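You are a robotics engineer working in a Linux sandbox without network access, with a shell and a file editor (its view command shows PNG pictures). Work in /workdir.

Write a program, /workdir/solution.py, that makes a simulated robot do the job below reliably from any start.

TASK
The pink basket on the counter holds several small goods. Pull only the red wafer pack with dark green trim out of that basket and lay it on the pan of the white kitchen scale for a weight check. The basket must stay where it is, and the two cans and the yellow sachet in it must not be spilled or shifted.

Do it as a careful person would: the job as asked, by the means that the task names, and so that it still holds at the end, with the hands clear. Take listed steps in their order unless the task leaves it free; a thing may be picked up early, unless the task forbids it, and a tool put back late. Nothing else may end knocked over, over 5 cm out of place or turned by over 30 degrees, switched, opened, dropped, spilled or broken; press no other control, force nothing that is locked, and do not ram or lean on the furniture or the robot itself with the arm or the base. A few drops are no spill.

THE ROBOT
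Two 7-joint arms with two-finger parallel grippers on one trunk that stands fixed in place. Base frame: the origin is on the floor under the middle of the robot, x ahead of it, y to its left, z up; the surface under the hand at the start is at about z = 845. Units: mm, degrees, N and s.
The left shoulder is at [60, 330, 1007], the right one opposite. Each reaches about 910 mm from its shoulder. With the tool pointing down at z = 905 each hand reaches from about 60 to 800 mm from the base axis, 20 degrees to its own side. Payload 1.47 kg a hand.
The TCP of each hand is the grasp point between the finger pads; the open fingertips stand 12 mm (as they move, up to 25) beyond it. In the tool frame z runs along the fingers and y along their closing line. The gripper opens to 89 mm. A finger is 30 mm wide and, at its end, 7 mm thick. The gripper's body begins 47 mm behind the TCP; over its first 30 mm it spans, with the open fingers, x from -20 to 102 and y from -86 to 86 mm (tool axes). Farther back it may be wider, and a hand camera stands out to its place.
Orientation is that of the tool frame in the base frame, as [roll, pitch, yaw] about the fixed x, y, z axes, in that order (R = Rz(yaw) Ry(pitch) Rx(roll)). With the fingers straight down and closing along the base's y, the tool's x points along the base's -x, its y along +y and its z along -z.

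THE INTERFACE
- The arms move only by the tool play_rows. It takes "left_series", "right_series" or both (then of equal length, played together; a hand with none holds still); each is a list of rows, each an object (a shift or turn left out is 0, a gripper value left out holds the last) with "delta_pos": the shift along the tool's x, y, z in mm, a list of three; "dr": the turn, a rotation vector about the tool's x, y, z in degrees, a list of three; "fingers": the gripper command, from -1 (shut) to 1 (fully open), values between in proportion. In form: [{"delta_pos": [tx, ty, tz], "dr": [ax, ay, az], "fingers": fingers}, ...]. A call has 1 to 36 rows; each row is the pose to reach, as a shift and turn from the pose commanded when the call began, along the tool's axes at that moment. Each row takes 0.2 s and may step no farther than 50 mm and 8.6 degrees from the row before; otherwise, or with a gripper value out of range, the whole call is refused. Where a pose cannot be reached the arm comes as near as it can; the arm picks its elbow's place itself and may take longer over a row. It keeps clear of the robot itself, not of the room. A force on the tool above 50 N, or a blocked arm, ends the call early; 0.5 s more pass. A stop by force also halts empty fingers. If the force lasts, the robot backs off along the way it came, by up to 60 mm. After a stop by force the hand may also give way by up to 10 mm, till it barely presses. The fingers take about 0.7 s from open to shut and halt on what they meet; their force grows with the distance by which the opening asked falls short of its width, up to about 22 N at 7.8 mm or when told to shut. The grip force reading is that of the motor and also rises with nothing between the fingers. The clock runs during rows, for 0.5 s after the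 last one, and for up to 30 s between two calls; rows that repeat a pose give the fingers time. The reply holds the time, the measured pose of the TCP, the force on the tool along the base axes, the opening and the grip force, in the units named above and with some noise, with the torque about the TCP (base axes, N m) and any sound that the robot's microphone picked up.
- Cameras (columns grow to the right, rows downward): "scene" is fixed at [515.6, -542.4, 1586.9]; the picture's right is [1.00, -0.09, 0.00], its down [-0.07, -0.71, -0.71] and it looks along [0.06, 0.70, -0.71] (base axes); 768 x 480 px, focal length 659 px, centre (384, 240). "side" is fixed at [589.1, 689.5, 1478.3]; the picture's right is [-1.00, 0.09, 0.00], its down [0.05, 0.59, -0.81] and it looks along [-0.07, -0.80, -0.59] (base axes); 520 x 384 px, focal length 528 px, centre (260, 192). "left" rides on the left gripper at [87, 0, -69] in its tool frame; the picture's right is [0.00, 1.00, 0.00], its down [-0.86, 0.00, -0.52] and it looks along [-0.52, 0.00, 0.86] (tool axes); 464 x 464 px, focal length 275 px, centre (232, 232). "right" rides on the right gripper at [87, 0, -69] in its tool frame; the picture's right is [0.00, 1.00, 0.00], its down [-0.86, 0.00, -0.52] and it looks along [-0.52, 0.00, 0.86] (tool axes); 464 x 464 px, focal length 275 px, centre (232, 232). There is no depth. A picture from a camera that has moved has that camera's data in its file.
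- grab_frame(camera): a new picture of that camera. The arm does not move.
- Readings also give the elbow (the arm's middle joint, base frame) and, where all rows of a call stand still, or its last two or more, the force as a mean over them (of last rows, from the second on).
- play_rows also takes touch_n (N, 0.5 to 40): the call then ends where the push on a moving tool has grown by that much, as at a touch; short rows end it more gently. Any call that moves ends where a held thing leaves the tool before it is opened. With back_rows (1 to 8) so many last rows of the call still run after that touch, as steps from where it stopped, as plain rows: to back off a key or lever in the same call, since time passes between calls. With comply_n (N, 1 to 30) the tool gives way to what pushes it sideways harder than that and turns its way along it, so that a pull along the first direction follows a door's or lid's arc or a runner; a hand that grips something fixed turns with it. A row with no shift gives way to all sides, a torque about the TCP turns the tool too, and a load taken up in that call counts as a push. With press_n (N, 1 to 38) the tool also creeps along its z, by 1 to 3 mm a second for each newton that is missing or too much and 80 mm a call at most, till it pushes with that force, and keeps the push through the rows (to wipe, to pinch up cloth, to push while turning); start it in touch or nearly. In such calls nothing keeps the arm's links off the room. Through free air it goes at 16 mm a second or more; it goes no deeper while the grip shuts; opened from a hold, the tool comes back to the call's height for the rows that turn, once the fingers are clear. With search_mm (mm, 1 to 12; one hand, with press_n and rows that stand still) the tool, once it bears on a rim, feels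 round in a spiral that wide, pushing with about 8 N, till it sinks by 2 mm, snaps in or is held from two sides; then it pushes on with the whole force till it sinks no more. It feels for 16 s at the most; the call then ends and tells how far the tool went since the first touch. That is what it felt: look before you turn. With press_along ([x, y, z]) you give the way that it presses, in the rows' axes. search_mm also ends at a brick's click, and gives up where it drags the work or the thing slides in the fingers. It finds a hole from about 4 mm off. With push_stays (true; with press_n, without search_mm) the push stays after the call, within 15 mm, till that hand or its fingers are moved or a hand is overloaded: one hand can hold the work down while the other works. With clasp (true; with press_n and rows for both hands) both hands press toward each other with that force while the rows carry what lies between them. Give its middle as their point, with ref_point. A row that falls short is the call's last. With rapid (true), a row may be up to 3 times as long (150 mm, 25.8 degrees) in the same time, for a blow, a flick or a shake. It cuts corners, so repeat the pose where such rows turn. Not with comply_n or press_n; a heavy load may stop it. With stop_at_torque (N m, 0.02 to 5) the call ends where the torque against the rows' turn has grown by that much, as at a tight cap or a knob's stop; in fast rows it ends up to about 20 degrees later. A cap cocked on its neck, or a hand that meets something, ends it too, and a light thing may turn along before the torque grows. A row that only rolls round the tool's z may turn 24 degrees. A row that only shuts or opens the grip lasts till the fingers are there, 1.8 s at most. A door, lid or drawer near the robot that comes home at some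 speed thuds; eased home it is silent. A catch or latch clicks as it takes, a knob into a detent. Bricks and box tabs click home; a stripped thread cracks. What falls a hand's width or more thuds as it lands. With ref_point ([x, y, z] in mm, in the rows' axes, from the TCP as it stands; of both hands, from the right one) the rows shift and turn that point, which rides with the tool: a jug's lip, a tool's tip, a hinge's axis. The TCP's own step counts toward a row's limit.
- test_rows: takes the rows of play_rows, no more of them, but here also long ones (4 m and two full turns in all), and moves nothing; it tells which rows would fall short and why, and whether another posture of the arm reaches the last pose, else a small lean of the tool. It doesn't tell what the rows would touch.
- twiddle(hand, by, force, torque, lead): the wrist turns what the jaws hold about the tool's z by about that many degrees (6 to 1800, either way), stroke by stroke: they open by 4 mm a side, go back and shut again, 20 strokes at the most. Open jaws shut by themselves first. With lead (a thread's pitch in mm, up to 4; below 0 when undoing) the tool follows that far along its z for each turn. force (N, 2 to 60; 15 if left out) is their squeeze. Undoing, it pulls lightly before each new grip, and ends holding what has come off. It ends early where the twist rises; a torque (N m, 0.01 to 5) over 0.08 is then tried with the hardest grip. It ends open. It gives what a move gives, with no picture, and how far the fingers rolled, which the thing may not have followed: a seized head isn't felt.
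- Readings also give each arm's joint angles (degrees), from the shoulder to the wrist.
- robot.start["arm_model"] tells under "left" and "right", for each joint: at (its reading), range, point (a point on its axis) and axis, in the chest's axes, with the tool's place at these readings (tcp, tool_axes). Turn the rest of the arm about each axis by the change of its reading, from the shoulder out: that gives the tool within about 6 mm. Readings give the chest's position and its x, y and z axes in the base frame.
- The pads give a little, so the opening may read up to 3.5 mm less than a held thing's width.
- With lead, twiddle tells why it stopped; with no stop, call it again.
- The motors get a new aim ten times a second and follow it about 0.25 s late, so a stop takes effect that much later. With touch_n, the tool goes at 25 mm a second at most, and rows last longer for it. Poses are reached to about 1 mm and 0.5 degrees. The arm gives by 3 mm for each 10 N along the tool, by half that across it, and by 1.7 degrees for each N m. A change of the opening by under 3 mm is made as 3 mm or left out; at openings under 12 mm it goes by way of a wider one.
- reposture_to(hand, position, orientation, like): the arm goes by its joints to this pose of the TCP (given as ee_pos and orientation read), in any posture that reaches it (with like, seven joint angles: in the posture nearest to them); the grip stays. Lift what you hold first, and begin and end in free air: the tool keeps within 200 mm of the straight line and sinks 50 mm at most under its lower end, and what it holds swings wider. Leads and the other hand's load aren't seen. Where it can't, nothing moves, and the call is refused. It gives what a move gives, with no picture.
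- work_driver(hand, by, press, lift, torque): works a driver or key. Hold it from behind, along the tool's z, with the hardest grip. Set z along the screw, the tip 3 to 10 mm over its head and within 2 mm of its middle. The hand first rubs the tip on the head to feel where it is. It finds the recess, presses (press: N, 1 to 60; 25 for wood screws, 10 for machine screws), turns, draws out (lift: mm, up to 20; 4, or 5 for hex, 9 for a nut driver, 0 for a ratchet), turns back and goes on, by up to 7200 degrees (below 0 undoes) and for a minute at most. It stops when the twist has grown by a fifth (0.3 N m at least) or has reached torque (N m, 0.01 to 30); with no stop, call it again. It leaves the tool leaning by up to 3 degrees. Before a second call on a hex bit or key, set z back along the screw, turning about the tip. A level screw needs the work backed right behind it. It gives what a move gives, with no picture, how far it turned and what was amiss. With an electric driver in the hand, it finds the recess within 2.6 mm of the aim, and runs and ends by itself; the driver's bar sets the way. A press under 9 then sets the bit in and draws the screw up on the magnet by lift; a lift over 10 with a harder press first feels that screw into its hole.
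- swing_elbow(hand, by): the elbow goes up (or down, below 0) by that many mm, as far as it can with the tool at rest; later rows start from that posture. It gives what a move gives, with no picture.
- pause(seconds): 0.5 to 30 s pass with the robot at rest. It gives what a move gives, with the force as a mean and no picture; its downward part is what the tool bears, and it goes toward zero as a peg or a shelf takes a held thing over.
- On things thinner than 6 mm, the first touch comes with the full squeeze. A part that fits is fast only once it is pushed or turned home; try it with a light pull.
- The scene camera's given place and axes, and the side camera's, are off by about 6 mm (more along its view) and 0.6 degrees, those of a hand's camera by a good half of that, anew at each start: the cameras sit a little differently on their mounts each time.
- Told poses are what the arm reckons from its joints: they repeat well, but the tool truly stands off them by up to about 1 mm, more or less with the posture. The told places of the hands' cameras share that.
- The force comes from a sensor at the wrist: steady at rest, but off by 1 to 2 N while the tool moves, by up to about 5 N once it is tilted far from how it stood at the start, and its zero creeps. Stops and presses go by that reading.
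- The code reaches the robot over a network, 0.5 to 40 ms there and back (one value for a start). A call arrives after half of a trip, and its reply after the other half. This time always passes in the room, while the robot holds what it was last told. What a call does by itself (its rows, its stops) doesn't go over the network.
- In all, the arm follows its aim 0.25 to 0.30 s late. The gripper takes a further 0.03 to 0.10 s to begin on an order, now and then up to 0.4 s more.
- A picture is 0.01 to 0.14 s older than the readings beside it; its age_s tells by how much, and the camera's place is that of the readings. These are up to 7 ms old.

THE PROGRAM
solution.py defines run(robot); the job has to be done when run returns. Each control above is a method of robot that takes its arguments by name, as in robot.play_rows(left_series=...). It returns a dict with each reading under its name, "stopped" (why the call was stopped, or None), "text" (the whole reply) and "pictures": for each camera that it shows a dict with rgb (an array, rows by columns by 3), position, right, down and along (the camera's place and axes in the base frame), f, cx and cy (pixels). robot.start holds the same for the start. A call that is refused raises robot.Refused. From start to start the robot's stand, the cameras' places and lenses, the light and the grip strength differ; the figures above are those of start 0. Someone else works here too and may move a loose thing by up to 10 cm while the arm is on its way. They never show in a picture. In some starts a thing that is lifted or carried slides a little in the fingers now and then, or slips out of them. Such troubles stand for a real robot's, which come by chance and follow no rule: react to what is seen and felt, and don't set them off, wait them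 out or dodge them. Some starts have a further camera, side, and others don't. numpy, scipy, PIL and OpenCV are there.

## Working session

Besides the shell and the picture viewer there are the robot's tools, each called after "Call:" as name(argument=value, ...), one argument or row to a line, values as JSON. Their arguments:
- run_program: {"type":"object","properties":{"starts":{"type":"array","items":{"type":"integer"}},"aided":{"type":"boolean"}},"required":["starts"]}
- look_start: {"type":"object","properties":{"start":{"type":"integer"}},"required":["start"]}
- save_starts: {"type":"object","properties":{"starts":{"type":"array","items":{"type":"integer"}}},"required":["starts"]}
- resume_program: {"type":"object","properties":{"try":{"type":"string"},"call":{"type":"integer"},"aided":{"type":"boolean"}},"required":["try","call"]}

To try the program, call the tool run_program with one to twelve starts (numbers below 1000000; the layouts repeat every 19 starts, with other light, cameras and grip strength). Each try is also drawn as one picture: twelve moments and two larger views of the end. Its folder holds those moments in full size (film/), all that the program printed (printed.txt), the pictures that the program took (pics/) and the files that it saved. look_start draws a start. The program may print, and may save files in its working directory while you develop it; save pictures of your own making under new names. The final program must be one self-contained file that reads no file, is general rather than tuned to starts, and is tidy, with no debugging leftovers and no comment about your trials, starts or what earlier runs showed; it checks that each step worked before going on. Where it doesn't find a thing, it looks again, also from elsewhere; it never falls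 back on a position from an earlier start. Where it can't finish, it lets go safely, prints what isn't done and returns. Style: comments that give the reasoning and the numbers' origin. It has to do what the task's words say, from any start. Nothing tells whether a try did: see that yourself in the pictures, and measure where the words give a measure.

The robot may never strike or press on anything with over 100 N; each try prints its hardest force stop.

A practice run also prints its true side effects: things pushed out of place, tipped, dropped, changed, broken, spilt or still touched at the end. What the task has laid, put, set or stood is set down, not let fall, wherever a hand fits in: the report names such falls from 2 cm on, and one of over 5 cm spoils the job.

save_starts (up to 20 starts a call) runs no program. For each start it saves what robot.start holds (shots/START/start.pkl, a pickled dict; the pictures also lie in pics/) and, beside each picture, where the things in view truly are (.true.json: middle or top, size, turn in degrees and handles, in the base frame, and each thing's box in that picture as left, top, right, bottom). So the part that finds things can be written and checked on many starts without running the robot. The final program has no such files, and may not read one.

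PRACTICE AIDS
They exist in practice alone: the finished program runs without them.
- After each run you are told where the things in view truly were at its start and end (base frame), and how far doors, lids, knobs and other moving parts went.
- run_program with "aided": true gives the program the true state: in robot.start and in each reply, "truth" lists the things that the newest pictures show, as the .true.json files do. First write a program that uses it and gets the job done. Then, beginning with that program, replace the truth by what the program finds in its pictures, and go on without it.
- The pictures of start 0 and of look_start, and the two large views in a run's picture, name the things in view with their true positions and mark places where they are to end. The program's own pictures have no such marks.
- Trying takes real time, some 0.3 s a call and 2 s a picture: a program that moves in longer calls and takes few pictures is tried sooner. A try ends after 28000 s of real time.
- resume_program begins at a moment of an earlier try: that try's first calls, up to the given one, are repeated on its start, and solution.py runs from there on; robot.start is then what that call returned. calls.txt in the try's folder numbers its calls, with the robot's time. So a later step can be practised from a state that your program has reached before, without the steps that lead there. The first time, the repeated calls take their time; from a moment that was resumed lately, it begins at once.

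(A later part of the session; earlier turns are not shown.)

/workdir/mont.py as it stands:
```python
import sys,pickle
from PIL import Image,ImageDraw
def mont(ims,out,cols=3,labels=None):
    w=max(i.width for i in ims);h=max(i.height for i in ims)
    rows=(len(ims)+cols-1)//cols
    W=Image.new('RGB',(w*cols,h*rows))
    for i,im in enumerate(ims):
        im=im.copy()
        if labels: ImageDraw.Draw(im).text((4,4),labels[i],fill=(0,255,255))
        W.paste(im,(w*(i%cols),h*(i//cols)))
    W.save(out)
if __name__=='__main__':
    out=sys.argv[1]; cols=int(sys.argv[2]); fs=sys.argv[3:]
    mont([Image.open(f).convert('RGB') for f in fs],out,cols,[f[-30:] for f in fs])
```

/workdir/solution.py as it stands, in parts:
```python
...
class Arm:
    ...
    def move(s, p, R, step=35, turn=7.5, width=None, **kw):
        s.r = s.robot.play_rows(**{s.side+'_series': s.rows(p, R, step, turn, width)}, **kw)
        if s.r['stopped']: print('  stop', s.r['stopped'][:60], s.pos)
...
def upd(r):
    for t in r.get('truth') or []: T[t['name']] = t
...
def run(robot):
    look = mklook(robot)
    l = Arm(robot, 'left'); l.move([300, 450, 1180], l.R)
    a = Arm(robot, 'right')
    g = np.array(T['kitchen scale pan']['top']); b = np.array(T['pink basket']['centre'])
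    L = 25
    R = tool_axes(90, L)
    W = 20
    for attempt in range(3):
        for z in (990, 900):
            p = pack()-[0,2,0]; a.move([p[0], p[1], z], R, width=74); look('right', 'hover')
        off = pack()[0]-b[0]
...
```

Call:
run_program(
  starts=[14,21,23,15,17],
  aided=true,
)

```text
start 14: the program ran to its end; ended at 31 s after 26 calls; force stops 0; side effects: none; picture: runs/008_start14/film.png
truly, at the start (base frame, mm): wafer pack middle [505.0, 18.0, 859.0], turned -90.0 degrees; kitchen scale pan top [773.0, -50.0, 863.0], turned -90.0 degrees; liver spread can middle [455.0, 110.0, 867.0], turned -90.0 degrees; mango drink sachet middle [505.0, -88.0, 853.0], turned -90.0 degrees; meat loaf can middle [560.0, 113.0, 891.0], turned -90.0 degrees; pink basket middle [505.0, 0.0, 879.0], turned -90.0 degrees; fish sauce cap middle [690.0, -230.0, 1011.0], turned -50.0 degrees; soy sauce cap middle [680.0, -315.0, 1033.0], turned -160.0 degrees; refill bottle cap middle [700.0, 225.0, 1033.0], turned -90.0 degrees; fish sauce bottle middle [690.0, -230.0, 930.0], turned -50.0 degrees; soy sauce bottle middle [680.0, -315.0, 942.0], turned -160.0 degrees; kitchen scale tare button middle [669.0, -105.0, 864.0], slid to -0.0 (shut 0.0, open 2.0); empty refill bottle middle [700.0, 225.0, 942.0], turned -90.0 degrees; soy sauce cap middle [695.0, -400.0, 1033.0], turned 70.0 degrees
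truly, at the end (base frame, mm): wafer pack middle [773.0, -51.0, 872.0]; kitchen scale pan top [773.0, -50.0, 863.0], turned -90.0 degrees; liver spread can middle [455.0, 110.0, 867.0], turned -90.0 degrees; mango drink sachet middle [505.0, -88.0, 853.0], turned -90.0 degrees; meat loaf can middle [560.0, 113.0, 891.0], turned -90.0 degrees; pink basket middle [505.0, 0.0, 879.0], turned -90.0 degrees; kitchen scale middle [755.0, -50.0, 854.0], turned -90.0 degrees; kitchen scale tare button middle [669.0, -105.0, 864.0], slid to -0.0 (shut 0.0, open 2.0); fish sauce cap middle [690.0, -230.0, 1011.0], turned -50.0 degrees; fish sauce bottle middle [690.0, -230.0, 930.0], turned -50.0 degrees; sponge middle [860.0, -185.0, 861.0], turned 0.0 degrees; rice scoop middle [770.0, 110.0, 866.0], turned 2.0 degrees; soy sauce cap middle [680.0, -315.0, 1033.0], turned -160.0 degrees; tuna can middle [810.0, -295.0, 893.0], turned -165.0 degrees; soy sauce bottle middle [680.0, -315.0, 942.0], turned -160.0 degrees; refill bottle cap middle [700.0, 225.0, 1033.0], turned -90.0 degrees
truly, parts that move: kitchen scale tare button slides from 0 (shut) to 2 (open) mm: -0 at the start, -0 to -0 on the way, -0 at the end; left counter cupboard door turns from 0 (shut) to 108 (open) degrees: 0 at the start, 0 to 0 on the way, 0 at the end
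hover [505.0, 18.0, 859.0]; hover [505.0, 18.0, 859.0];   stop stopped in row 18 (right hand): the force on the tool change [505.3  15.5 871.3]
gripped [505.0, 20.0, 859.0]; lifted [505.0, 19.0, 882.0]; lifted [505.0, 19.0, 912.0]; lifted [506.0, 18.0, 944.0]; turned [505.0, 15.0, 942.0]; carried [773.0, -51.0, 941.0];   stop stopped in row 7 (right hand): the force on the tool changed [773.  -50.7 897. ]
end [773.0, -51.0, 872.0];

start 21: the program ran to its end; ended at 31 s after 26 calls; force stops 0; side effects: none; picture: runs/008_start21/film.png
truly, at the start (base frame, mm): wafer pack middle [505.0, 18.0, 859.0], turned -90.0 degrees; kitchen scale pan top [773.0, -50.0, 863.0], turned -90.0 degrees; liver spread can middle [455.0, 110.0, 867.0], turned -90.0 degrees; mango drink sachet middle [505.0, -88.0, 853.0], turned -90.0 degrees; meat loaf can middle [560.0, 113.0, 891.0], turned -90.0 degrees; pink basket middle [505.0, 0.0, 879.0], turned -90.0 degrees; refill bottle cap middle [700.0, 225.0, 1033.0], turned -90.0 degrees; fish sauce cap middle [690.0, -230.0, 1011.0], turned -50.0 degrees; soy sauce cap middle [680.0, -315.0, 1033.0], turned -160.0 degrees; empty refill bottle middle [700.0, 225.0, 942.0], turned -90.0 degrees; fish sauce bottle middle [690.0, -230.0, 930.0], turned -50.0 degrees; soy sauce bottle middle [680.0, -315.0, 942.0], turned -160.0 degrees; kitchen scale tare button middle [669.0, -105.0, 864.0], slid to -0.0 (shut 0.0, open 2.0); soy sauce cap middle [695.0, -400.0, 1033.0], turned 70.0 degrees
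truly, at the end (base frame, mm): wafer pack middle [774.0, -50.0, 872.0]; kitchen scale pan top [773.0, -50.0, 863.0], turned -90.0 degrees; liver spread can middle [455.0, 110.0, 867.0], turned -90.0 degrees; mango drink sachet middle [505.0, -88.0, 853.0], turned -90.0 degrees; meat loaf can middle [560.0, 113.0, 891.0], turned -90.0 degrees; pink basket middle [505.0, 0.0, 879.0], turned -90.0 degrees; kitchen scale middle [755.0, -50.0, 854.0], turned -90.0 degrees; kitchen scale tare button middle [669.0, -105.0, 864.0], slid to -0.0 (shut 0.0, open 2.0); fish sauce cap middle [690.0, -230.0, 1011.0], turned -50.0 degrees; fish sauce bottle middle [690.0, -230.0, 930.0], turned -50.0 degrees; sponge middle [860.0, -185.0, 861.0], turned 0.0 degrees; rice scoop middle [770.0, 110.0, 866.0], turned 2.0 degrees; soy sauce cap middle [680.0, -315.0, 1033.0], turned -160.0 degrees; tuna can middle [810.0, -295.0, 893.0], turned -165.0 degrees; soy sauce bottle middle [680.0, -315.0, 942.0], turned -160.0 degrees; refill bottle cap middle [700.0, 225.0, 1033.0], turned -90.0 degrees
truly, parts that move: kitchen scale tare button slides from 0 (shut) to 2 (open) mm: -0 at the start, -0 to -0 on the way, -0 at the end; left counter cupboard door turns from 0 (shut) to 108 (open) degrees: 0 at the start, 0 to 0 on the way, 0 at the end
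hover [505.0, 18.0, 859.0]; hover [505.0, 18.0, 859.0];   stop stopped in row 17 (right hand): the force on the tool change [504.1  15.6 871.7]
gripped [505.0, 20.0, 859.0]; lifted [505.0, 20.0, 882.0]; lifted [505.0, 19.0, 913.0]; lifted [505.0, 19.0, 948.0]; turned [508.0, 17.0, 947.0]; carried [775.0, -49.0, 945.0];   stop stopped in row 7 (right hand): the force on the tool changed [773.2 -50.  896.2]
end [774.0, -50.0, 872.0];

start 23: the program ran to its end; ended at 50 s after 56 calls; force stops 0; side effects: none; picture: runs/008_start23/film.png
truly, at the start (base frame, mm): wafer pack middle [455.0, 18.0, 859.0], turned -90.0 degrees; kitchen scale pan top [723.0, -50.0, 863.0], turned -90.0 degrees; liver spread can middle [405.0, 110.0, 867.0], turned -90.0 degrees; mango drink sachet middle [455.0, -88.0, 853.0], turned -90.0 degrees; meat loaf can middle [510.0, 113.0, 891.0], turned -90.0 degrees; pink basket middle [455.0, 0.0, 879.0], turned -90.0 degrees; refill bottle cap middle [650.0, 225.0, 1033.0], turned -90.0 degrees; fish sauce cap middle [640.0, -230.0, 1011.0], turned -50.0 degrees; soy sauce cap middle [630.0, -315.0, 1033.0], turned -160.0 degrees; empty refill bottle middle [650.0, 225.0, 942.0], turned -90.0 degrees; fish sauce bottle middle [640.0, -230.0, 930.0], turned -50.0 degrees; soy sauce bottle middle [630.0, -315.0, 942.0], turned -160.0 degrees; kitchen scale tare button middle [619.0, -105.0, 864.0], slid to -0.0 (shut 0.0, open 2.0); soy sauce cap middle [645.0, -400.0, 1033.0], turned 70.0 degrees; rice scoop middle [720.0, 110.0, 866.0], turned 2.0 degrees; soy sauce bottle middle [645.0, -400.0, 942.0], turned 70.0 degrees
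truly, at the end (base frame, mm): wafer pack middle [408.0, 19.0, 858.0]; kitchen scale pan top [723.0, -50.0, 863.0], turned -90.0 degrees; liver spread can middle [405.0, 110.0, 867.0], turned -90.0 degrees; mango drink sachet middle [455.0, -88.0, 853.0], turned -90.0 degrees; meat loaf can middle [510.0, 113.0, 891.0], turned -90.0 degrees; pink basket middle [455.0, 0.0, 879.0], turned -90.0 degrees; kitchen scale middle [705.0, -50.0, 854.0], turned -90.0 degrees; kitchen scale tare button middle [619.0, -105.0, 864.0], slid to -0.0 (shut 0.0, open 2.0); fish sauce cap middle [640.0, -230.0, 1011.0], turned -50.0 degrees; fish sauce bottle middle [640.0, -230.0, 930.0], turned -50.0 degrees; sponge middle [810.0, -185.0, 861.0], turned 0.0 degrees; rice scoop middle [720.0, 110.0, 866.0], turned 2.0 degrees; soy sauce cap middle [630.0, -315.0, 1033.0], turned -160.0 degrees; tuna can middle [760.0, -295.0, 893.0], turned -165.0 degrees; soy sauce bottle middle [630.0, -315.0, 942.0], turned -160.0 degrees; refill bottle cap middle [650.0, 225.0, 1033.0], turned -90.0 degrees
truly, parts that move: kitchen scale tare button slides from 0 (shut) to 2 (open) mm: -0 at the start, -0 to -0 on the way, -0 at the end; left counter cupboard door turns from 0 (shut) to 108 (open) degrees: 0 at the start, 0 to 0 on the way, 0 at the end
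hover [455.0, 18.0, 859.0]; hover [410.0, 19.0, 859.0];   stop stopped in row 8 (right hand): the force on the tool changed [410.6  17.8 887.4]
gripped [410.0, 19.0, 857.0]; lifted [410.0, 19.0, 858.0]; lifted [410.0, 19.0, 858.0]; lifted [410.0, 19.0, 858.0]; hover [410.0, 19.0, 858.0]; hover [410.0, 19.0, 858.0];   stop stopped in row 8 (right hand): the force on the tool changed [410.1  17.  887.6]
gripped [407.0, 19.0, 858.0]; lifted [408.0, 19.0, 858.0]; lifted [408.0, 19.0, 858.0]; lifted [408.0, 19.0, 858.0]; hover [408.0, 19.0, 858.0]; hover [408.0, 19.0, 858.0];   stop stopped in row 8 (right hand): the force on the tool changed [408.6  16.2 889. ]
gripped [408.0, 19.0, 858.0]; lifted [408.0, 19.0, 858.0]; lifted [408.0, 19.0, 858.0]; lifted [408.0, 19.0, 858.0]; turned [408.0, 19.0, 858.0]; carried [408.0, 19.0, 858.0];   stop stopped in row 9 (right hand): the force on the tool changed [722.9 -49.8 892.5]
end [408.0, 19.0, 858.0];

start 15: the program ran to its end; ended at 31 s after 26 calls; force stops 0; side effects: none; picture: runs/008_start15/film.png
truly, at the start (base frame, mm): wafer pack middle [505.0, 18.0, 859.0], turned -90.0 degrees; kitchen scale pan top [773.0, -50.0, 863.0], turned -90.0 degrees; liver spread can middle [455.0, 110.0, 867.0], turned -90.0 degrees; mango drink sachet middle [505.0, -88.0, 853.0], turned -90.0 degrees; meat loaf can middle [560.0, 113.0, 891.0], turned -90.0 degrees; pink basket middle [505.0, 0.0, 879.0], turned -90.0 degrees; refill bottle cap middle [700.0, 225.0, 1033.0], turned -90.0 degrees; empty refill bottle middle [700.0, 225.0, 942.0], turned -90.0 degrees; fish sauce cap middle [690.0, -230.0, 1011.0], turned -50.0 degrees; soy sauce cap middle [680.0, -315.0, 1033.0], turned -160.0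 degrees; fish sauce bottle middle [690.0, -230.0, 930.0], turned -50.0 degrees; credit slip middle [700.0, 322.0, 846.0], its own corners [[635.0, 286.0, 845.0], [762.0, 282.0, 845.0], [765.0, 358.0, 845.0], [638.0, 362.0, 845.0]], 100% lying open; soy sauce bottle middle [680.0, -315.0, 942.0], turned -160.0 degrees; kitchen scale tare button middle [669.0, -105.0, 864.0], slid to -0.0 (shut 0.0, open 2.0); soy sauce cap middle [695.0, -400.0, 1033.0], turned 70.0 degrees; coin middle [675.0, 440.0, 846.0], turned -90.0 degrees
truly, at the end (base frame, mm): wafer pack middle [776.0, -50.0, 872.0]; kitchen scale pan top [773.0, -50.0, 863.0], turned -90.0 degrees; liver spread can middle [455.0, 110.0, 867.0], turned -90.0 degrees; mango drink sachet middle [505.0, -88.0, 853.0], turned -90.0 degrees; meat loaf can middle [560.0, 113.0, 891.0], turned -90.0 degrees; pink basket middle [505.0, 0.0, 879.0], turned -90.0 degrees; kitchen scale middle [755.0, -50.0, 854.0], turned -90.0 degrees; kitchen scale tare button middle [669.0, -105.0, 864.0], slid to -0.0 (shut 0.0, open 2.0); fish sauce cap middle [690.0, -230.0, 1011.0], turned -50.0 degrees; fish sauce bottle middle [690.0, -230.0, 930.0], turned -50.0 degrees; sponge middle [860.0, -185.0, 861.0], turned 0.0 degrees; rice scoop middle [770.0, 110.0, 866.0], turned 2.0 degrees; soy sauce cap middle [680.0, -315.0, 1033.0], turned -160.0 degrees; tuna can middle [810.0, -295.0, 893.0], turned -165.0 degrees; soy sauce bottle middle [680.0, -315.0, 942.0], turned -160.0 degrees; refill bottle cap middle [700.0, 225.0, 1033.0], turned -90.0 degrees
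truly, parts that move: kitchen scale tare button slides from 0 (shut) to 2 (open) mm: -0 at the start, -0 to -0 on the way, -0 at the end; left counter cupboard door turns from 0 (shut) to 108 (open) degrees: 0 at the start, 0 to 0 on the way, 0 at the end
hover [505.0, 18.0, 859.0]; hover [505.0, 18.0, 859.0];   stop stopped in row 17 (right hand): the force on the tool change [504.5  15.8 871.4]
gripped [504.0, 20.0, 859.0]; lifted [505.0, 18.0, 882.0]; lifted [505.0, 19.0, 913.0]; lifted [504.0, 19.0, 948.0]; turned [508.0, 17.0, 947.0]; carried [775.0, -46.0, 948.0];   stop stopped in row 7 (right hand): the force on the tool changed [773.8 -50.9 894.4]
end [776.0, -50.0, 872.0];

start 17: the program ran to its end; ended at 31 s after 26 calls; force stops 0; side effects: new wafer pack was dropped, not set down; wafer pack was let fall 7 cm into its place; picture: runs/008_start17/film.png
truly, at the start (base frame, mm): wafer pack middle [505.0, 18.0, 859.0], turned -90.0 degrees; kitchen scale pan top [773.0, -50.0, 863.0], turned -90.0 degrees; liver spread can middle [455.0, 110.0, 867.0], turned -90.0 degrees; mango drink sachet middle [505.0, -88.0, 853.0], turned -90.0 degrees; meat loaf can middle [560.0, 113.0, 891.0], turned -90.0 degrees; pink basket middle [505.0, 0.0, 879.0], turned -90.0 degrees; soy sauce cap middle [680.0, -315.0, 1033.0], turned -160.0 degrees; fish sauce cap middle [690.0, -230.0, 1011.0], turned -50.0 degrees; soy sauce bottle middle [680.0, -315.0, 942.0], turned -160.0 degrees; fish sauce bottle middle [690.0, -230.0, 930.0], turned -50.0 degrees; soy sauce cap middle [695.0, -400.0, 1033.0], turned 70.0 degrees; refill bottle cap middle [700.0, 225.0, 1033.0], turned -90.0 degrees; kitchen scale tare button middle [669.0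, -105.0, 864.0], slid to -0.0 (shut 0.0, open 2.0); soy sauce bottle middle [695.0, -400.0, 942.0], turned 70.0 degrees; soy sauce cap middle [685.0, -480.0, 1033.0], turned 25.0 degrees; empty refill bottle middle [700.0, 225.0, 942.0], turned -90.0 degrees
truly, at the end (base frame, mm): wafer pack middle [494.0, 3.0, 858.0]; kitchen scale pan top [773.0, -50.0, 863.0], turned -90.0 degrees; liver spread can middle [455.0, 110.0, 867.0], turned -90.0 degrees; mango drink sachet middle [505.0, -88.0, 853.0], turned -89.0 degrees; meat loaf can middle [560.0, 113.0, 891.0], turned -90.0 degrees; pink basket middle [505.0, 0.0, 879.0], turned -90.0 degrees; kitchen scale middle [755.0, -50.0, 854.0], turned -90.0 degrees; kitchen scale tare button middle [669.0, -105.0, 864.0], slid to -0.0 (shut 0.0, open 2.0); fish sauce cap middle [690.0, -230.0, 1011.0], turned -50.0 degrees; fish sauce bottle middle [690.0, -230.0, 930.0], turned -50.0 degrees; sponge middle [860.0, -185.0, 861.0], turned 0.0 degrees; rice scoop middle [770.0, 110.0, 866.0], turned 2.0 degrees; soy sauce cap middle [680.0, -315.0, 1033.0], turned -160.0 degrees; tuna can middle [810.0, -295.0, 893.0], turned -165.0 degrees; soy sauce bottle middle [680.0, -315.0, 942.0], turned -160.0 degrees; refill bottle cap middle [700.0, 225.0, 1033.0], turned -90.0 degrees
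truly, parts that move: kitchen scale tare button slides from 0 (shut) to 2 (open) mm: -0 at the start, -0 to -0 on the way, -0 at the end; left counter cupboard door turns from 0 (shut) to 108 (open) degrees: 0 at the start, 0 to 0 on the way, 0 at the end
hover [505.0, 18.0, 859.0]; hover [505.0, 18.0, 859.0];   stop stopped in row 18 (right hand): the force on the tool change [504.9  16.4 871.2]
gripped [506.0, 19.0, 858.0]; lifted [505.0, 18.0, 880.0]; lifted [506.0, 18.0, 910.0]; lifted [506.0, 16.0, 943.0];   stop stopped in row 10 (right hand): the held thing left the tool [504.9  15.7 970.7]
turned [495.0, 3.0, 859.0]; carried [494.0, 3.0, 858.0];   stop stopped in row 9 (right hand): the force on the tool changed [773.  -49.9 892.1]
end [494.0, 3.0, 858.0];
```

```bash
cd /workdir; python3 - <<'E'
s=open('solution.py').read()
s=s.replace("    l = Arm(robot, 'left'); l.move([300, 450, 1180], l.R)\n","    robot_r = robot.grab_frame(camera='scene'); upd(robot_r)\n")
open('solution.py','w').write(s)
E
grep -n scene solution.py
```

```text
43:    robot_r = robot.grab_frame(camera='scene'); upd(robot_r)
```

Call:
resume_program(
  try="007_start15",
  call=16,
  aided=true,
)

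```text
start 15: the program ran to its end; ended at 68 s after 52 calls; force stops 0; side effects: none; picture: runs/009_start15/film.png
truly, at the start (base frame, mm): wafer pack middle [505.0, 18.0, 859.0], turned -90.0 degrees; kitchen scale pan top [773.0, -50.0, 863.0], turned -90.0 degrees; liver spread can middle [455.0, 110.0, 867.0], turned -90.0 degrees; mango drink sachet middle [505.0, -88.0, 853.0], turned -90.0 degrees; meat loaf can middle [560.0, 113.0, 891.0], turned -90.0 degrees; pink basket middle [505.0, 0.0, 879.0], turned -90.0 degrees; refill bottle cap middle [700.0, 225.0, 1033.0], turned -90.0 degrees; empty refill bottle middle [700.0, 225.0, 942.0], turned -90.0 degrees; fish sauce cap middle [690.0, -230.0, 1011.0], turned -50.0 degrees; soy sauce cap middle [680.0, -315.0, 1033.0], turned -160.0 degrees; fish sauce bottle middle [690.0, -230.0, 930.0], turned -50.0 degrees; credit slip middle [700.0, 322.0, 846.0], its own corners [[635.0, 286.0, 845.0], [762.0, 282.0, 845.0], [765.0, 358.0, 845.0], [638.0, 362.0, 845.0]], 100% lying open; soy sauce bottle middle [680.0, -315.0, 942.0], turned -160.0 degrees; kitchen scale tare button middle [669.0, -105.0, 864.0], slid to -0.0 (shut 0.0, open 2.0); soy sauce cap middle [695.0, -400.0, 1033.0], turned 70.0 degrees; coin middle [675.0, 440.0, 846.0], turned -90.0 degrees
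truly, at the end (base frame, mm): wafer pack middle [774.0, -49.0, 873.0]; kitchen scale pan top [773.0, -50.0, 863.0], turned -90.0 degrees; liver spread can middle [455.0, 110.0, 867.0], turned -90.0 degrees; mango drink sachet middle [505.0, -88.0, 853.0], turned -90.0 degrees; meat loaf can middle [560.0, 113.0, 891.0], turned -90.0 degrees; pink basket middle [505.0, 0.0, 879.0], turned -90.0 degrees; kitchen scale middle [755.0, -50.0, 854.0], turned -90.0 degrees; kitchen scale tare button middle [669.0, -105.0, 864.0], slid to -0.0 (shut 0.0, open 2.0); fish sauce cap middle [690.0, -230.0, 1011.0], turned -50.0 degrees; fish sauce bottle middle [690.0, -230.0, 930.0], turned -50.0 degrees; sponge middle [860.0, -185.0, 861.0], turned 0.0 degrees; rice scoop middle [770.0, 110.0, 866.0], turned 2.0 degrees; soy sauce cap middle [680.0, -315.0, 1033.0], turned -160.0 degrees; tuna can middle [810.0, -295.0, 893.0], turned -165.0 degrees; soy sauce bottle middle [680.0, -315.0, 942.0], turned -160.0 degrees; refill bottle cap middle [700.0, 225.0, 1033.0], turned -90.0 degrees
truly, parts that move: kitchen scale tare button slides from 0 (shut) to 2 (open) mm: -0 at the start, -0 to -0 on the way, -0 at the end; left counter cupboard door turns from 0 (shut) to 108 (open) degrees: 0 at the start, 0 to 0 on the way, 0 at the end
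hover [552.0, 25.0, 859.0]; hover [552.0, 25.0, 859.0]; F [0.1, 0.5, 2.0]
pressed [552.0, 25.0, 858.0]; F [0.4, 0.6, 1.5]
dragged [511.0, 25.0, 858.0]; raked [511.0, 25.0, 858.0]; hover [511.0, 25.0, 857.0]; hover [511.0, 25.0, 857.0];   stop stopped in row 17 (right hand): the force on the tool change [511.   23.3 871.5]
gripped [512.0, 27.0, 858.0];   stop stopped in row 2 (right hand): the held thing left the tool; [510.5  22.9 903.6]
lifted [516.0, 17.0, 858.0]; lifted [516.0, 17.0, 858.0]; lifted [516.0, 17.0, 858.0]; hover [516.0, 17.0, 858.0]; hover [516.0, 17.0, 858.0];   stop stopped in row 17 (right hand): the force on the tool change [516.8  14.7 871.7]
gripped [517.0, 17.0, 859.0]; lifted [516.0, 17.0, 880.0]; lifted [516.0, 17.0, 911.0]; lifted [516.0, 17.0, 945.0]; turned [519.0, 16.0, 946.0]; carried [775.0, -49.0, 945.0];   stop stopped in row 7 (right hand): the force on the tool changed [772.2 -50.1 896.8]
end [774.0, -49.0, 873.0];
```

Call:
resume_program(
  try="007_start17",
  call=16,
  aided=true,
)

```text
start 17: the program ran to its end; ended at 75 s after 65 calls; force stops 0; side effects: none; picture: runs/010_start17/film.png
truly, at the start (base frame, mm): wafer pack middle [505.0, 18.0, 859.0], turned -90.0 degrees; kitchen scale pan top [773.0, -50.0, 863.0], turned -90.0 degrees; liver spread can middle [455.0, 110.0, 867.0], turned -90.0 degrees; mango drink sachet middle [505.0, -88.0, 853.0], turned -90.0 degrees; meat loaf can middle [560.0, 113.0, 891.0], turned -90.0 degrees; pink basket middle [505.0, 0.0, 879.0], turned -90.0 degrees; soy sauce cap middle [680.0, -315.0, 1033.0], turned -160.0 degrees; fish sauce cap middle [690.0, -230.0, 1011.0], turned -50.0 degrees; soy sauce bottle middle [680.0, -315.0, 942.0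], turned -160.0 degrees; fish sauce bottle middle [690.0, -230.0, 930.0], turned -50.0 degrees; soy sauce cap middle [695.0, -400.0, 1033.0], turned 70.0 degrees; refill bottle cap middle [700.0, 225.0, 1033.0], turned -90.0 degrees; kitchen scale tare button middle [669.0, -105.0, 864.0], slid to -0.0 (shut 0.0, open 2.0); soy sauce bottle middle [695.0, -400.0, 942.0], turned 70.0 degrees; soy sauce cap middle [685.0, -480.0, 1033.0], turned 25.0 degrees; empty refill bottle middle [700.0, 225.0, 942.0], turned -90.0 degrees
truly, at the end (base frame, mm): wafer pack middle [775.0, -50.0, 872.0]; kitchen scale pan top [773.0, -50.0, 863.0], turned -90.0 degrees; liver spread can middle [455.0, 110.0, 867.0], turned -90.0 degrees; mango drink sachet middle [506.0, -88.0, 853.0], turned -90.0 degrees; meat loaf can middle [560.0, 113.0, 891.0], turned -90.0 degrees; pink basket middle [505.0, 0.0, 879.0], turned -90.0 degrees; kitchen scale middle [755.0, -50.0, 854.0], turned -90.0 degrees; fish sauce cap middle [690.0, -230.0, 1011.0], turned -50.0 degrees; kitchen scale tare button middle [669.0, -105.0, 864.0], slid to -0.0 (shut 0.0, open 2.0); fish sauce bottle middle [690.0, -230.0, 930.0], turned -50.0 degrees; sponge middle [860.0, -185.0, 861.0], turned 0.0 degrees; rice scoop middle [770.0, 110.0, 866.0], turned 2.0 degrees; soy sauce cap middle [680.0, -315.0, 1033.0], turned -160.0 degrees; tuna can middle [810.0, -295.0, 893.0], turned -165.0 degrees; soy sauce bottle middle [680.0, -315.0, 942.0], turned -160.0 degrees; refill bottle cap middle [700.0, 225.0, 1033.0], turned -90.0 degrees
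truly, parts that move: kitchen scale tare button slides from 0 (shut) to 2 (open) mm: -0 at the start, -0 to -0 on the way, -0 at the end; left counter cupboard door turns from 0 (shut) to 108 (open) degrees: 0 at the start, 0 to 0 on the way, 0 at the end
hover [542.0, 27.0, 859.0]; hover [542.0, 27.0, 859.0];   stop stopped in row 13 (right hand): the force on the tool change [532.3  32.9 884.6]
want [532.2  33.3 857. ]
pressed [542.0, 27.0, 859.0]; dragged [542.0, 27.0, 859.0]; raked [542.0, 27.0, 859.0]; hover [542.0, 27.0, 859.0]; hover [542.0, 27.0, 859.0];   stop stopped in row 14 (right hand): the force on the tool change [541.9  25.2 877.9]
gripped [543.0, 27.0, 858.0]; lifted [540.0, 23.0, 858.0]; lifted [540.0, 23.0, 858.0]; lifted [540.0, 23.0, 858.0]; hover [540.0, 23.0, 858.0]; hover [540.0, 23.0, 858.0];   stop stopped in row 14 (right hand): the force on the tool change [530.5  29.3 884.5]
want [530.2  29.3 857. ]
pressed [540.0, 23.0, 858.0]; dragged [540.0, 23.0, 858.0]; raked [540.0, 23.0, 858.0]; hover [540.0, 23.0, 858.0]; hover [540.0, 23.0, 858.0];   stop stopped in row 14 (right hand): the force on the tool change [539.9  20.9 875.9]
gripped [541.0, 23.0, 859.0]; lifted [540.0, 24.0, 878.0]; lifted [541.0, 22.0, 908.0]; lifted [540.0, 24.0, 944.0]; turned [543.0, 22.0, 942.0]; carried [775.0, -50.0, 942.0];   stop stopped in row 6 (right hand): the force on the tool changed [773.8 -50.4 899.3]
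end [775.0, -50.0, 872.0];
```

```bash
cd /workdir; python3 - <<'E'
import pickle
from PIL import Image
from mont import mont
ims=[];lab=[]
for run,tags in (('008_start14',['gripped','turned','carried','end']),('009_start15',['pressed','dragged','carried','end']),('008_start17',['lifted','turned']),('010_start17',['pressed','end'])):
    L=pickle.load(open(f'runs/{run}/log.pkl','rb'))
    for t in tags:
        e=[x for x in L if x[0]==t][-1]
        ims.append(Image.fromarray(e[2]['rgb'])); lab.append(run+' '+t)
mont(ims,'/tmp/a.png',4,lab)
E
```

```text
(no output)
```

View /tmp/a.png

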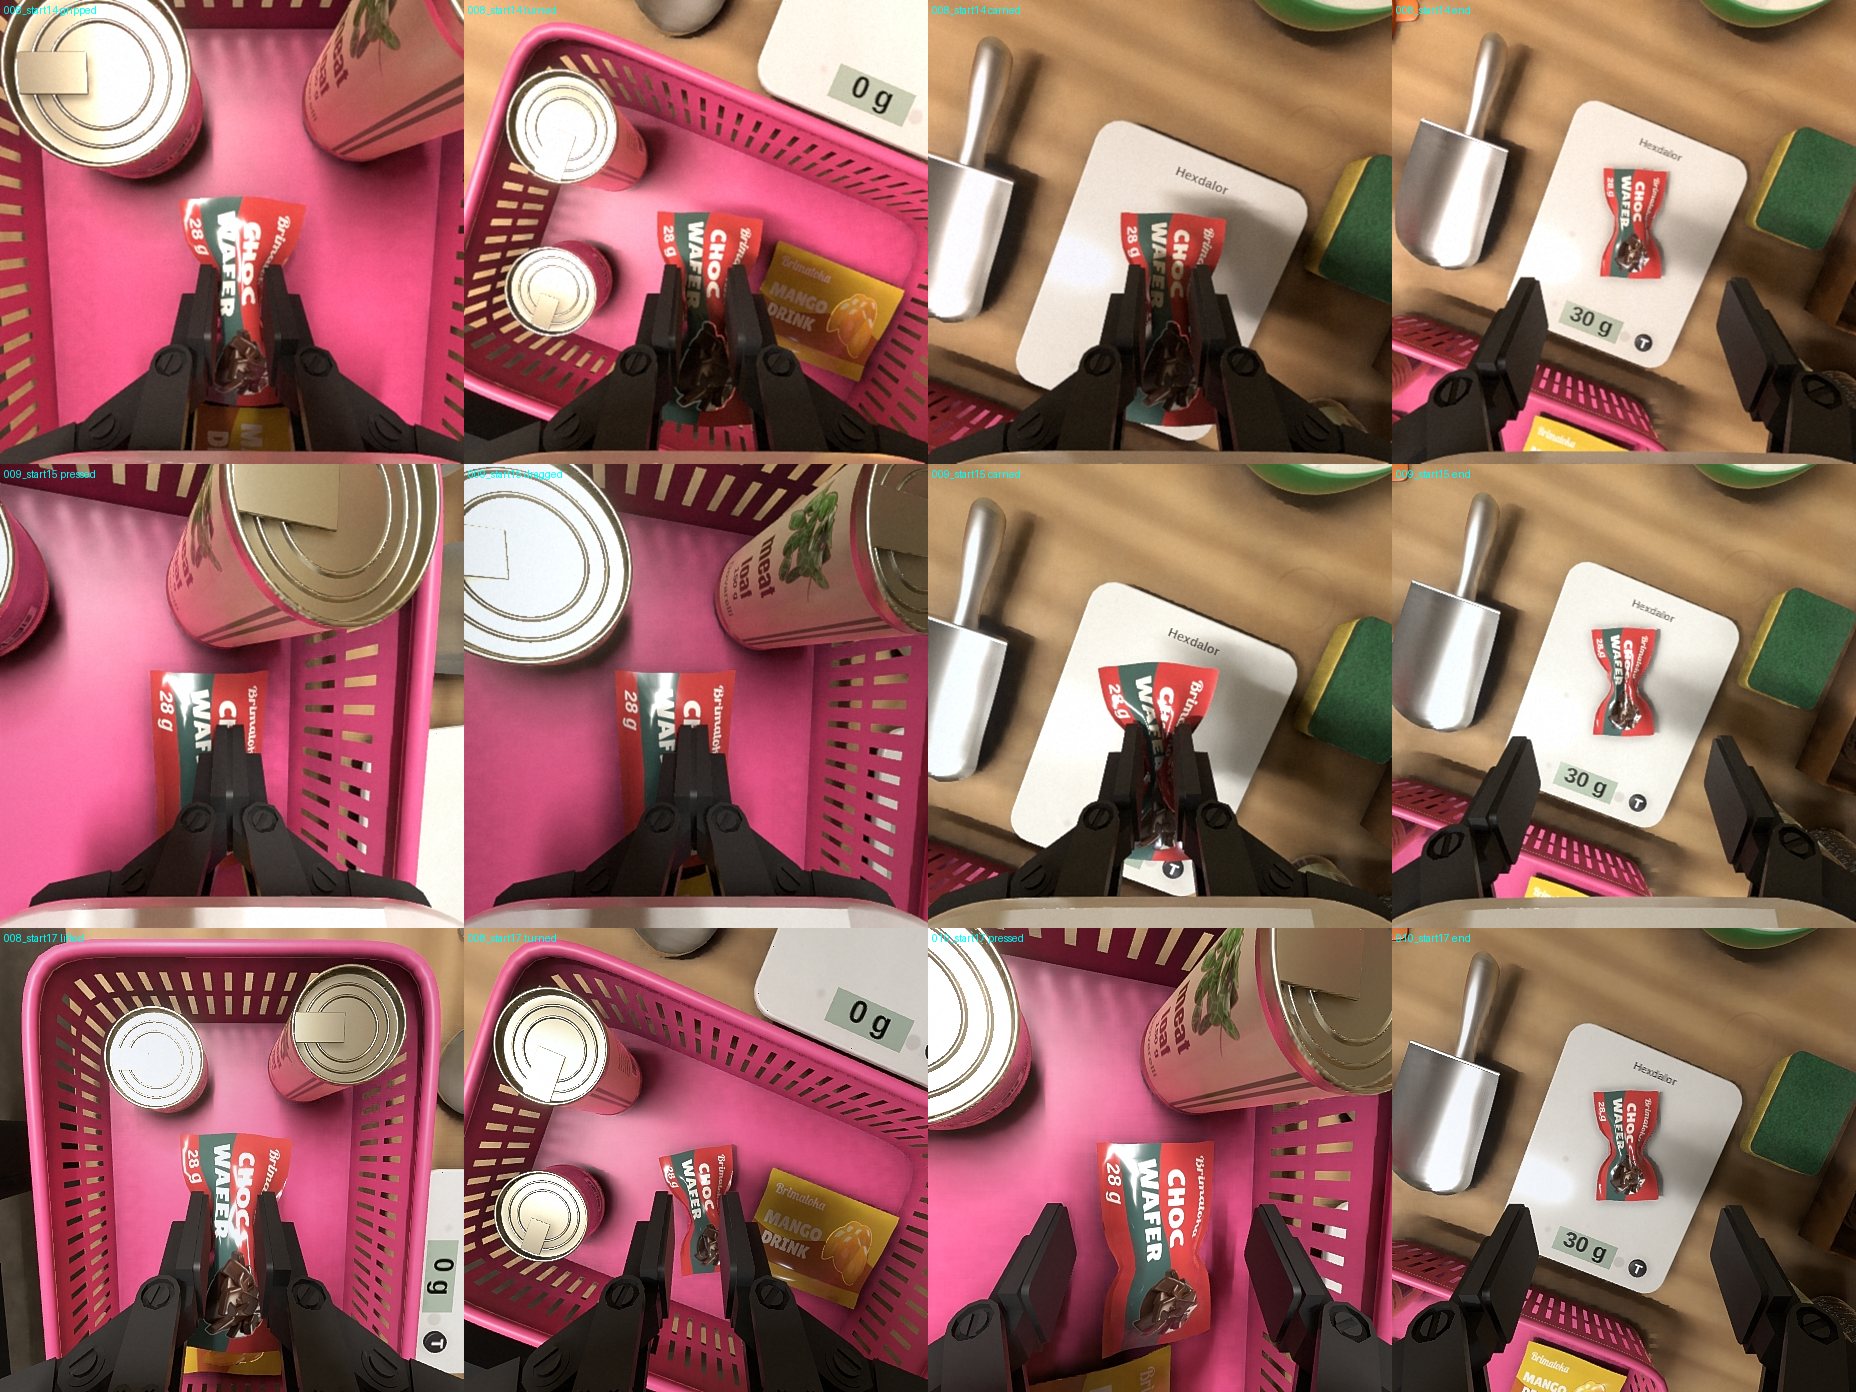

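```bash
cd /workdir; cat > /tmp/col.py <<'E'
import pickle,numpy as np,cv2
from PIL import Image
def proj(p,P):
    d=np.asarray(P,float)-p['position']; z=d@p['along']
    return np.stack([p['cx']+p['f']*(d@p['right'])/z, p['cy']+p['f']*(d@p['down'])/z],-1)
def samp(p,c,hx,hy):
    g=np.stack(np.meshgrid(np.linspace(-hx,hx,9),np.linspace(-hy,hy,9)),-1).reshape(-1,2)
    P=np.c_[g+c[:2],np.full(len(g),c[2])]
    uv=np.round(proj(p,P)).astype(int).clip(0,463)
    return np.median(p['rgb'][uv[:,1],uv[:,0]],0)
def hs(c):
    h=cv2.cvtColor(np.float32([[c]])/255,cv2.COLOR_RGB2HSV)[0,0]
    return f"{(h[0]+180)%360-180:4.0f},{h[1]:.2f},{h[2]:.2f}"
import glob
print('pink-l pink-r red teal yellow white wood')
for run in [f'007_start{s}' for s in range(13,25)]+[f'005_start{s}' for s in range(1,13)]:
    L=pickle.load(open(f'runs/{run}/log.pkl','rb'))
    e=[x for x in L if x[0] in('pack','high') and x[1]=='right'][0]
    p,T=e[2],e[3]
    b=np.array(T['pink basket']['centre']); k=np.array(T['wafer pack']['centre'])
    print(run[4:].ljust(8), *[hs(samp(p,np.array(c,float),hx,hy)) for c,hx,hy in [((b[0]-60,b[1],849),8,8),((b[0]+60,b[1]-60,849),8,8),((k[0]+21,k[1]-15,864),3,15),((k[0]-11,k[1]-2,868),2,4),((b[0]-35,b[1]-110,856),4,15),((b[0]+165,b[1]+10,863),10,10),((b[0]+130,b[1]+90,845),5,5)]],sep=' | ')
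E
python3 /tmp/col.py
```

```text
pink-l pink-r red teal yellow white wood
start13  |  -22,0.40,1.00 |  -22,0.57,1.00 |    2,0.66,0.90 |  159,0.22,0.49 |   45,0.74,0.97 |   44,0.06,0.99 |  -17,0.64,0.71
start14  |  -16,0.45,0.97 |  -18,0.59,0.97 |    1,0.69,0.84 |  130,0.04,0.60 |   42,0.77,0.91 |   28,0.11,0.97 |   -8,0.60,0.66
start15  |  -20,0.44,0.97 |  -22,0.58,0.96 |    0,0.67,0.84 |  157,0.22,0.46 |   45,0.74,0.91 |   44,0.05,0.94 |  -17,0.64,0.71
start16  |  -13,0.50,0.94 |  -16,0.62,0.93 |    1,0.71,0.79 |  131,0.17,0.40 |   41,0.78,0.87 |   32,0.17,0.90 |  -12,0.68,0.68
start17  |  -21,0.44,0.96 |  -22,0.58,0.93 |   -0,0.67,0.82 |  162,0.23,0.45 |   45,0.74,0.88 |   36,0.04,0.88 |  -18,0.66,0.66
start18  |  -16,0.43,0.95 |  -18,0.56,0.95 |    1,0.69,0.85 |  106,0.10,0.51 |   42,0.73,0.92 |   27,0.11,0.94 |  -13,0.65,0.71
start19  |  -16,0.40,1.00 |  -18,0.56,1.00 |    2,0.69,0.92 |  142,0.17,0.50 |   42,0.76,0.97 |   37,0.11,1.00 |  -13,0.65,0.73
start20  |  -13,0.45,0.92 |  -17,0.59,0.92 |    1,0.70,0.83 |  128,0.15,0.42 |   41,0.77,0.87 |   34,0.13,0.92 |   -9,0.64,0.70
start21  |  -14,0.42,1.00 |  -18,0.55,1.00 |    2,0.71,0.95 |  124,0.13,0.49 |   41,0.75,0.99 |   57,0.07,1.00 |  -12,0.67,0.81
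start22  |  -14,0.42,0.94 |  -16,0.57,0.93 |    4,0.69,0.87 |  116,0.14,0.43 |   40,0.76,0.89 |   33,0.13,0.91 |  -14,0.69,0.69
start23  |  -25,0.38,0.94 |  -25,0.51,0.93 |   -1,0.65,0.86 |  164,0.21,0.50 |   46,0.69,0.90 |  170,0.02,0.95 |  -17,0.63,0.73
start24  |  -20,0.43,1.00 |  -21,0.59,1.00 |   -8,0.63,0.93 |  150,0.05,0.69 |   43,0.74,0.95 |   32,0.07,1.00 |  -16,0.65,0.75
start1   |  -13,0.62,0.62 |  -17,0.54,0.76 |    2,0.74,0.60 |  113,0.14,0.25 |   39,0.78,0.58 |   30,0.08,0.76 |   26,0.51,0.60
start2   |  -16,0.56,0.91 |  -18,0.52,1.00 |    2,0.70,0.87 |  148,0.16,0.45 |   42,0.71,0.96 |   28,0.10,0.98 |   23,0.62,0.41
start3   |  -18,0.50,0.99 |  -21,0.46,1.00 |    2,0.62,0.93 |  154,0.19,0.52 |   48,0.63,1.00 |   60,0.03,0.96 |   30,0.45,0.77
start4   |   -9,0.61,0.74 |  -13,0.53,1.00 |    4,0.65,0.80 |   86,0.18,0.35 |   34,0.75,0.76 |   34,0.18,1.00 |   28,0.54,0.76
start5   |  -20,0.54,1.00 |  -27,0.42,1.00 |    1,0.60,0.99 |  147,0.13,0.53 |   46,0.63,1.00 |    0,0.00,1.00 |   28,0.45,0.87
start6   |  -13,0.54,0.98 |  -15,0.49,1.00 |    4,0.55,0.94 |  106,0.14,0.47 |   44,0.67,1.00 |   41,0.12,1.00 |   28,0.52,0.84
start7   |  -10,0.59,0.77 |  -15,0.47,1.00 |    2,0.70,0.86 |  128,0.16,0.38 |   41,0.73,0.86 |   46,0.10,0.99 |   29,0.52,0.78
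start8   |  -14,0.55,0.86 |  -17,0.51,0.97 |    4,0.67,0.87 |   10,0.38,0.56 |   18,0.58,0.86 |   51,0.08,0.95 |   23,0.64,0.33
start9   |  -14,0.55,0.89 |  -15,0.55,0.93 |    3,0.67,0.82 |  120,0.13,0.40 |   43,0.71,0.91 |   34,0.15,0.90 |   28,0.51,0.67
start10  |  -12,0.59,0.76 |  -16,0.51,1.00 |    3,0.72,0.79 |  128,0.16,0.36 |   40,0.72,0.77 |   41,0.11,0.98 |   29,0.49,0.76
start11  |  -16,0.56,0.85 |  -18,0.47,0.93 |    2,0.63,0.85 |  133,0.16,0.45 |   28,0.65,0.83 |   51,0.06,0.93 |   29,0.47,0.75
start12  |  -13,0.57,0.87 |  -16,0.52,0.96 |    2,0.70,0.84 |  133,0.17,0.44 |   42,0.71,0.93 |   39,0.12,0.91 |   29,0.50,0.69
```

```bash
cd /workdir; python3 - <<'E'
import pickle
from PIL import Image
from mont import mont
ims=[];lab=[]
for s in range(13,25):
    L=pickle.load(open(f'runs/007_start{s}/log.pkl','rb'))
    e=[x for x in L if x[0]=='fallen' and x[1]=='right'][0]
    ims.append(Image.fromarray(e[2]['rgb'])); lab.append(str(s))
mont(ims,'/tmp/a.png',4,lab)
E
```

```text
(no output)
```

View /tmp/a.png

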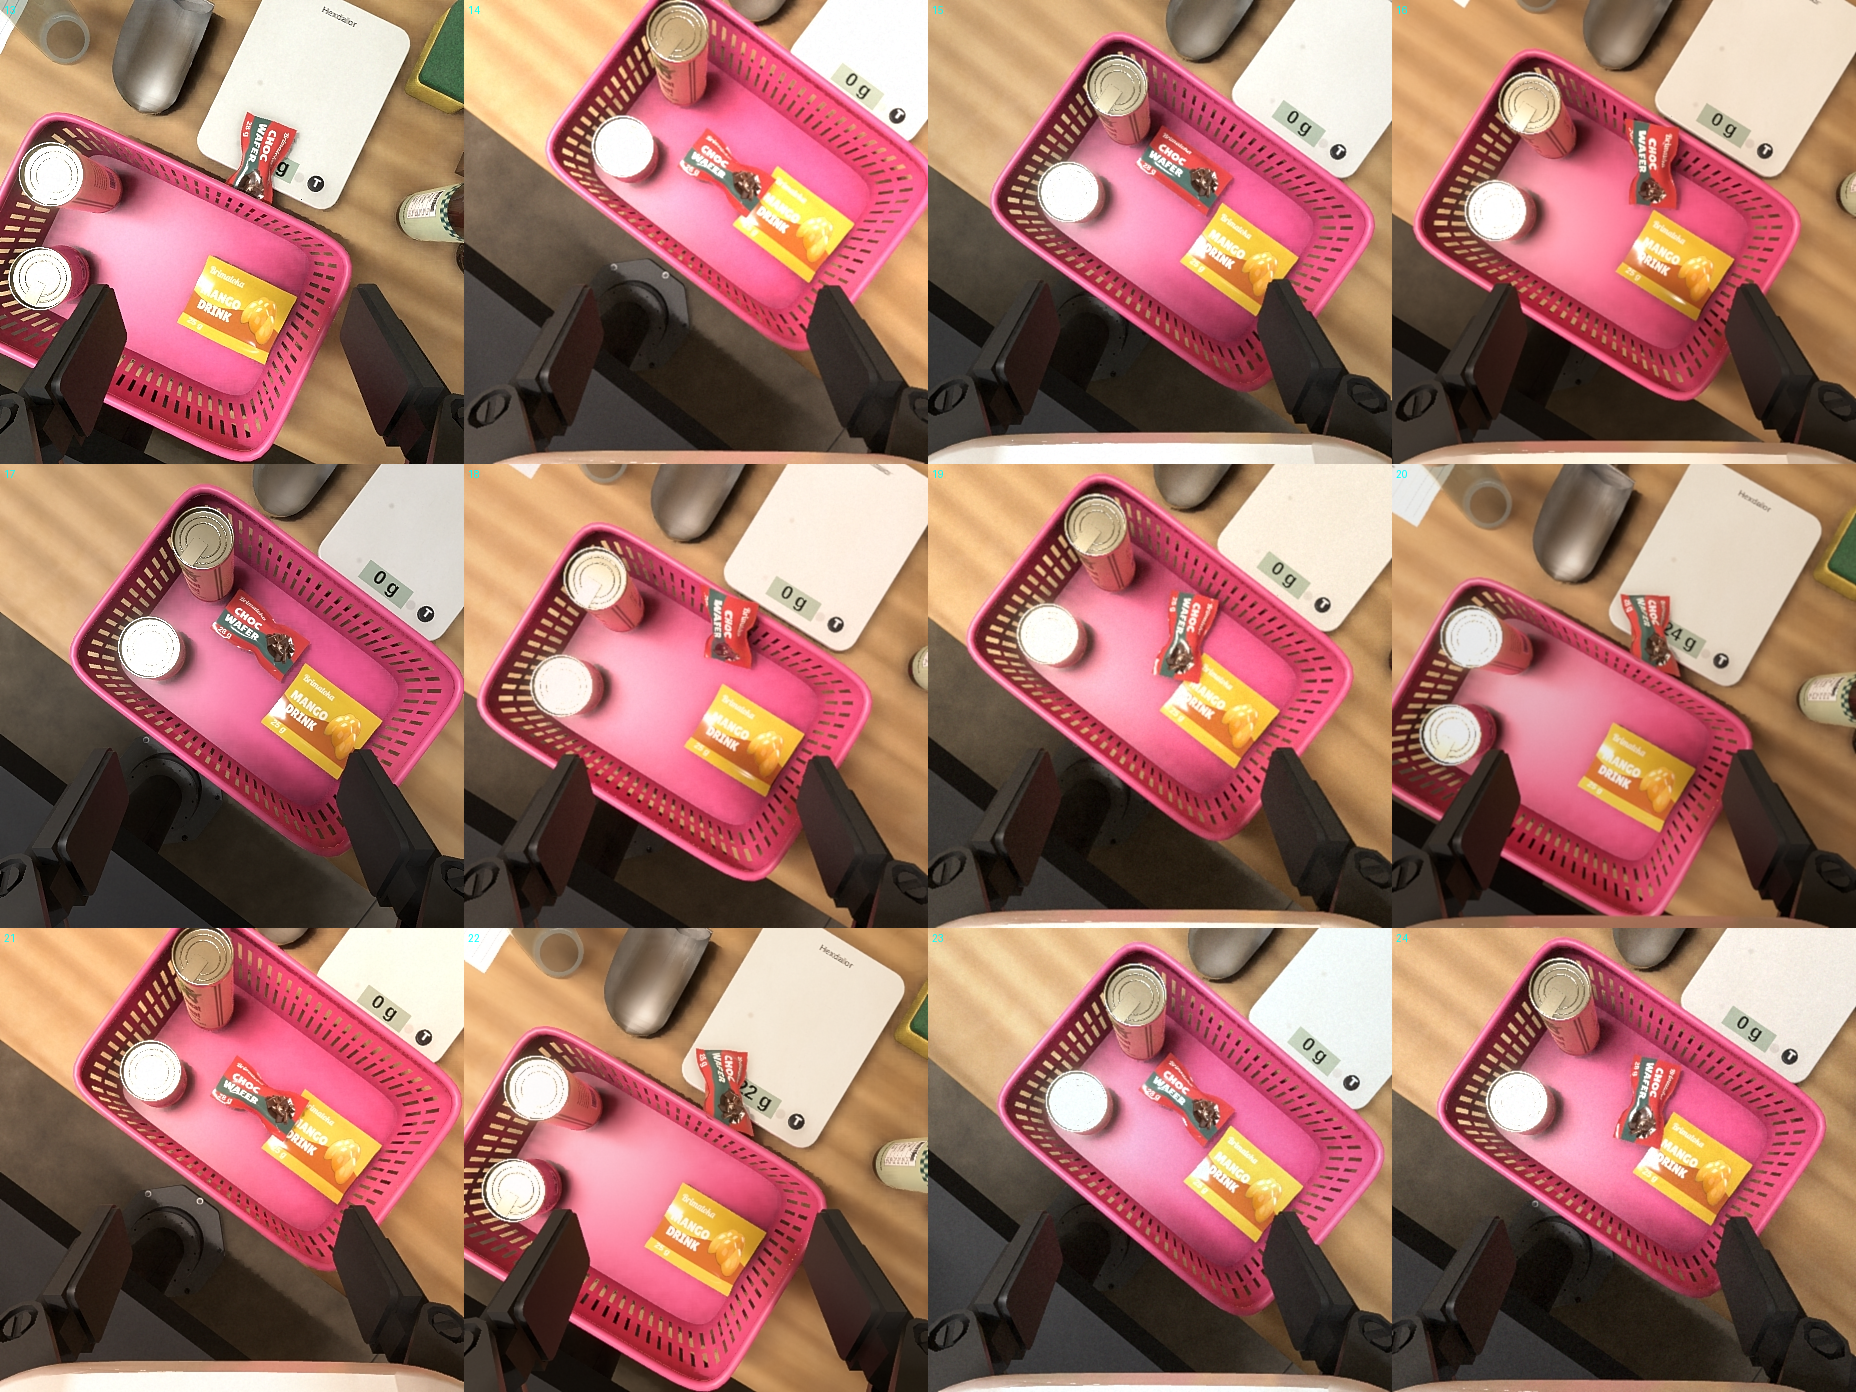

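```bash
cd /workdir; cat > /tmp/rect.py <<'E'
import pickle,numpy as np,cv2
from PIL import Image
from mont import mont
def proj(p,P):
    d=np.asarray(P,float)-p['position']; z=d@p['along']
    return np.stack([p['cx']+p['f']*(d@p['right'])/z, p['cy']+p['f']*(d@p['down'])/z],-1)
def rect(p,c,z,hx,hy,res=.5):
    ys=np.arange(hy,-hy,-res); xs=np.arange(hx,-hx,-res)
    Y,X=np.meshgrid(ys,xs)
    uv=proj(p,np.stack([X+c[0],Y+c[1],np.full_like(X,z)],-1)).astype(np.float32)-.5
    im=cv2.remap(p['rgb'],uv[...,0],uv[...,1],cv2.INTER_CUBIC)
    for k in range(-200,201,20):
        col=(0,255,255) if k%100==0 else (0,120,255)
        if abs(k)<hy: im[::3,int((hy-k)/res)]=col
        if abs(k)<hx: im[int((hx-k)/res),::3]=col
    return im
L=pickle.load(open('runs/007_start15/log.pkl','rb'))
e=[x for x in L if x[0]=='fallen'][0]; b=e[3]['pink basket']['centre']
e2=[x for x in L if x[0]=='dropped'][0]; s=e2[3]['kitchen scale']['centre']
ims=[rect(e[2],b,849,130,180),rect(e[2],b,910,130,180),rect(e2[2],s,863,130,180)]
mont([Image.fromarray(i) for i in ims],'/tmp/a.png',2)
E
PYTHONPATH=. python3 /tmp/rect.py
```

```text
Traceback (most recent call last):
  File "/tmp/rect.py", line 1, in <module>
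    import pickle,numpy as np,cv2
ModuleNotFoundError: No module named 'cv2'
```

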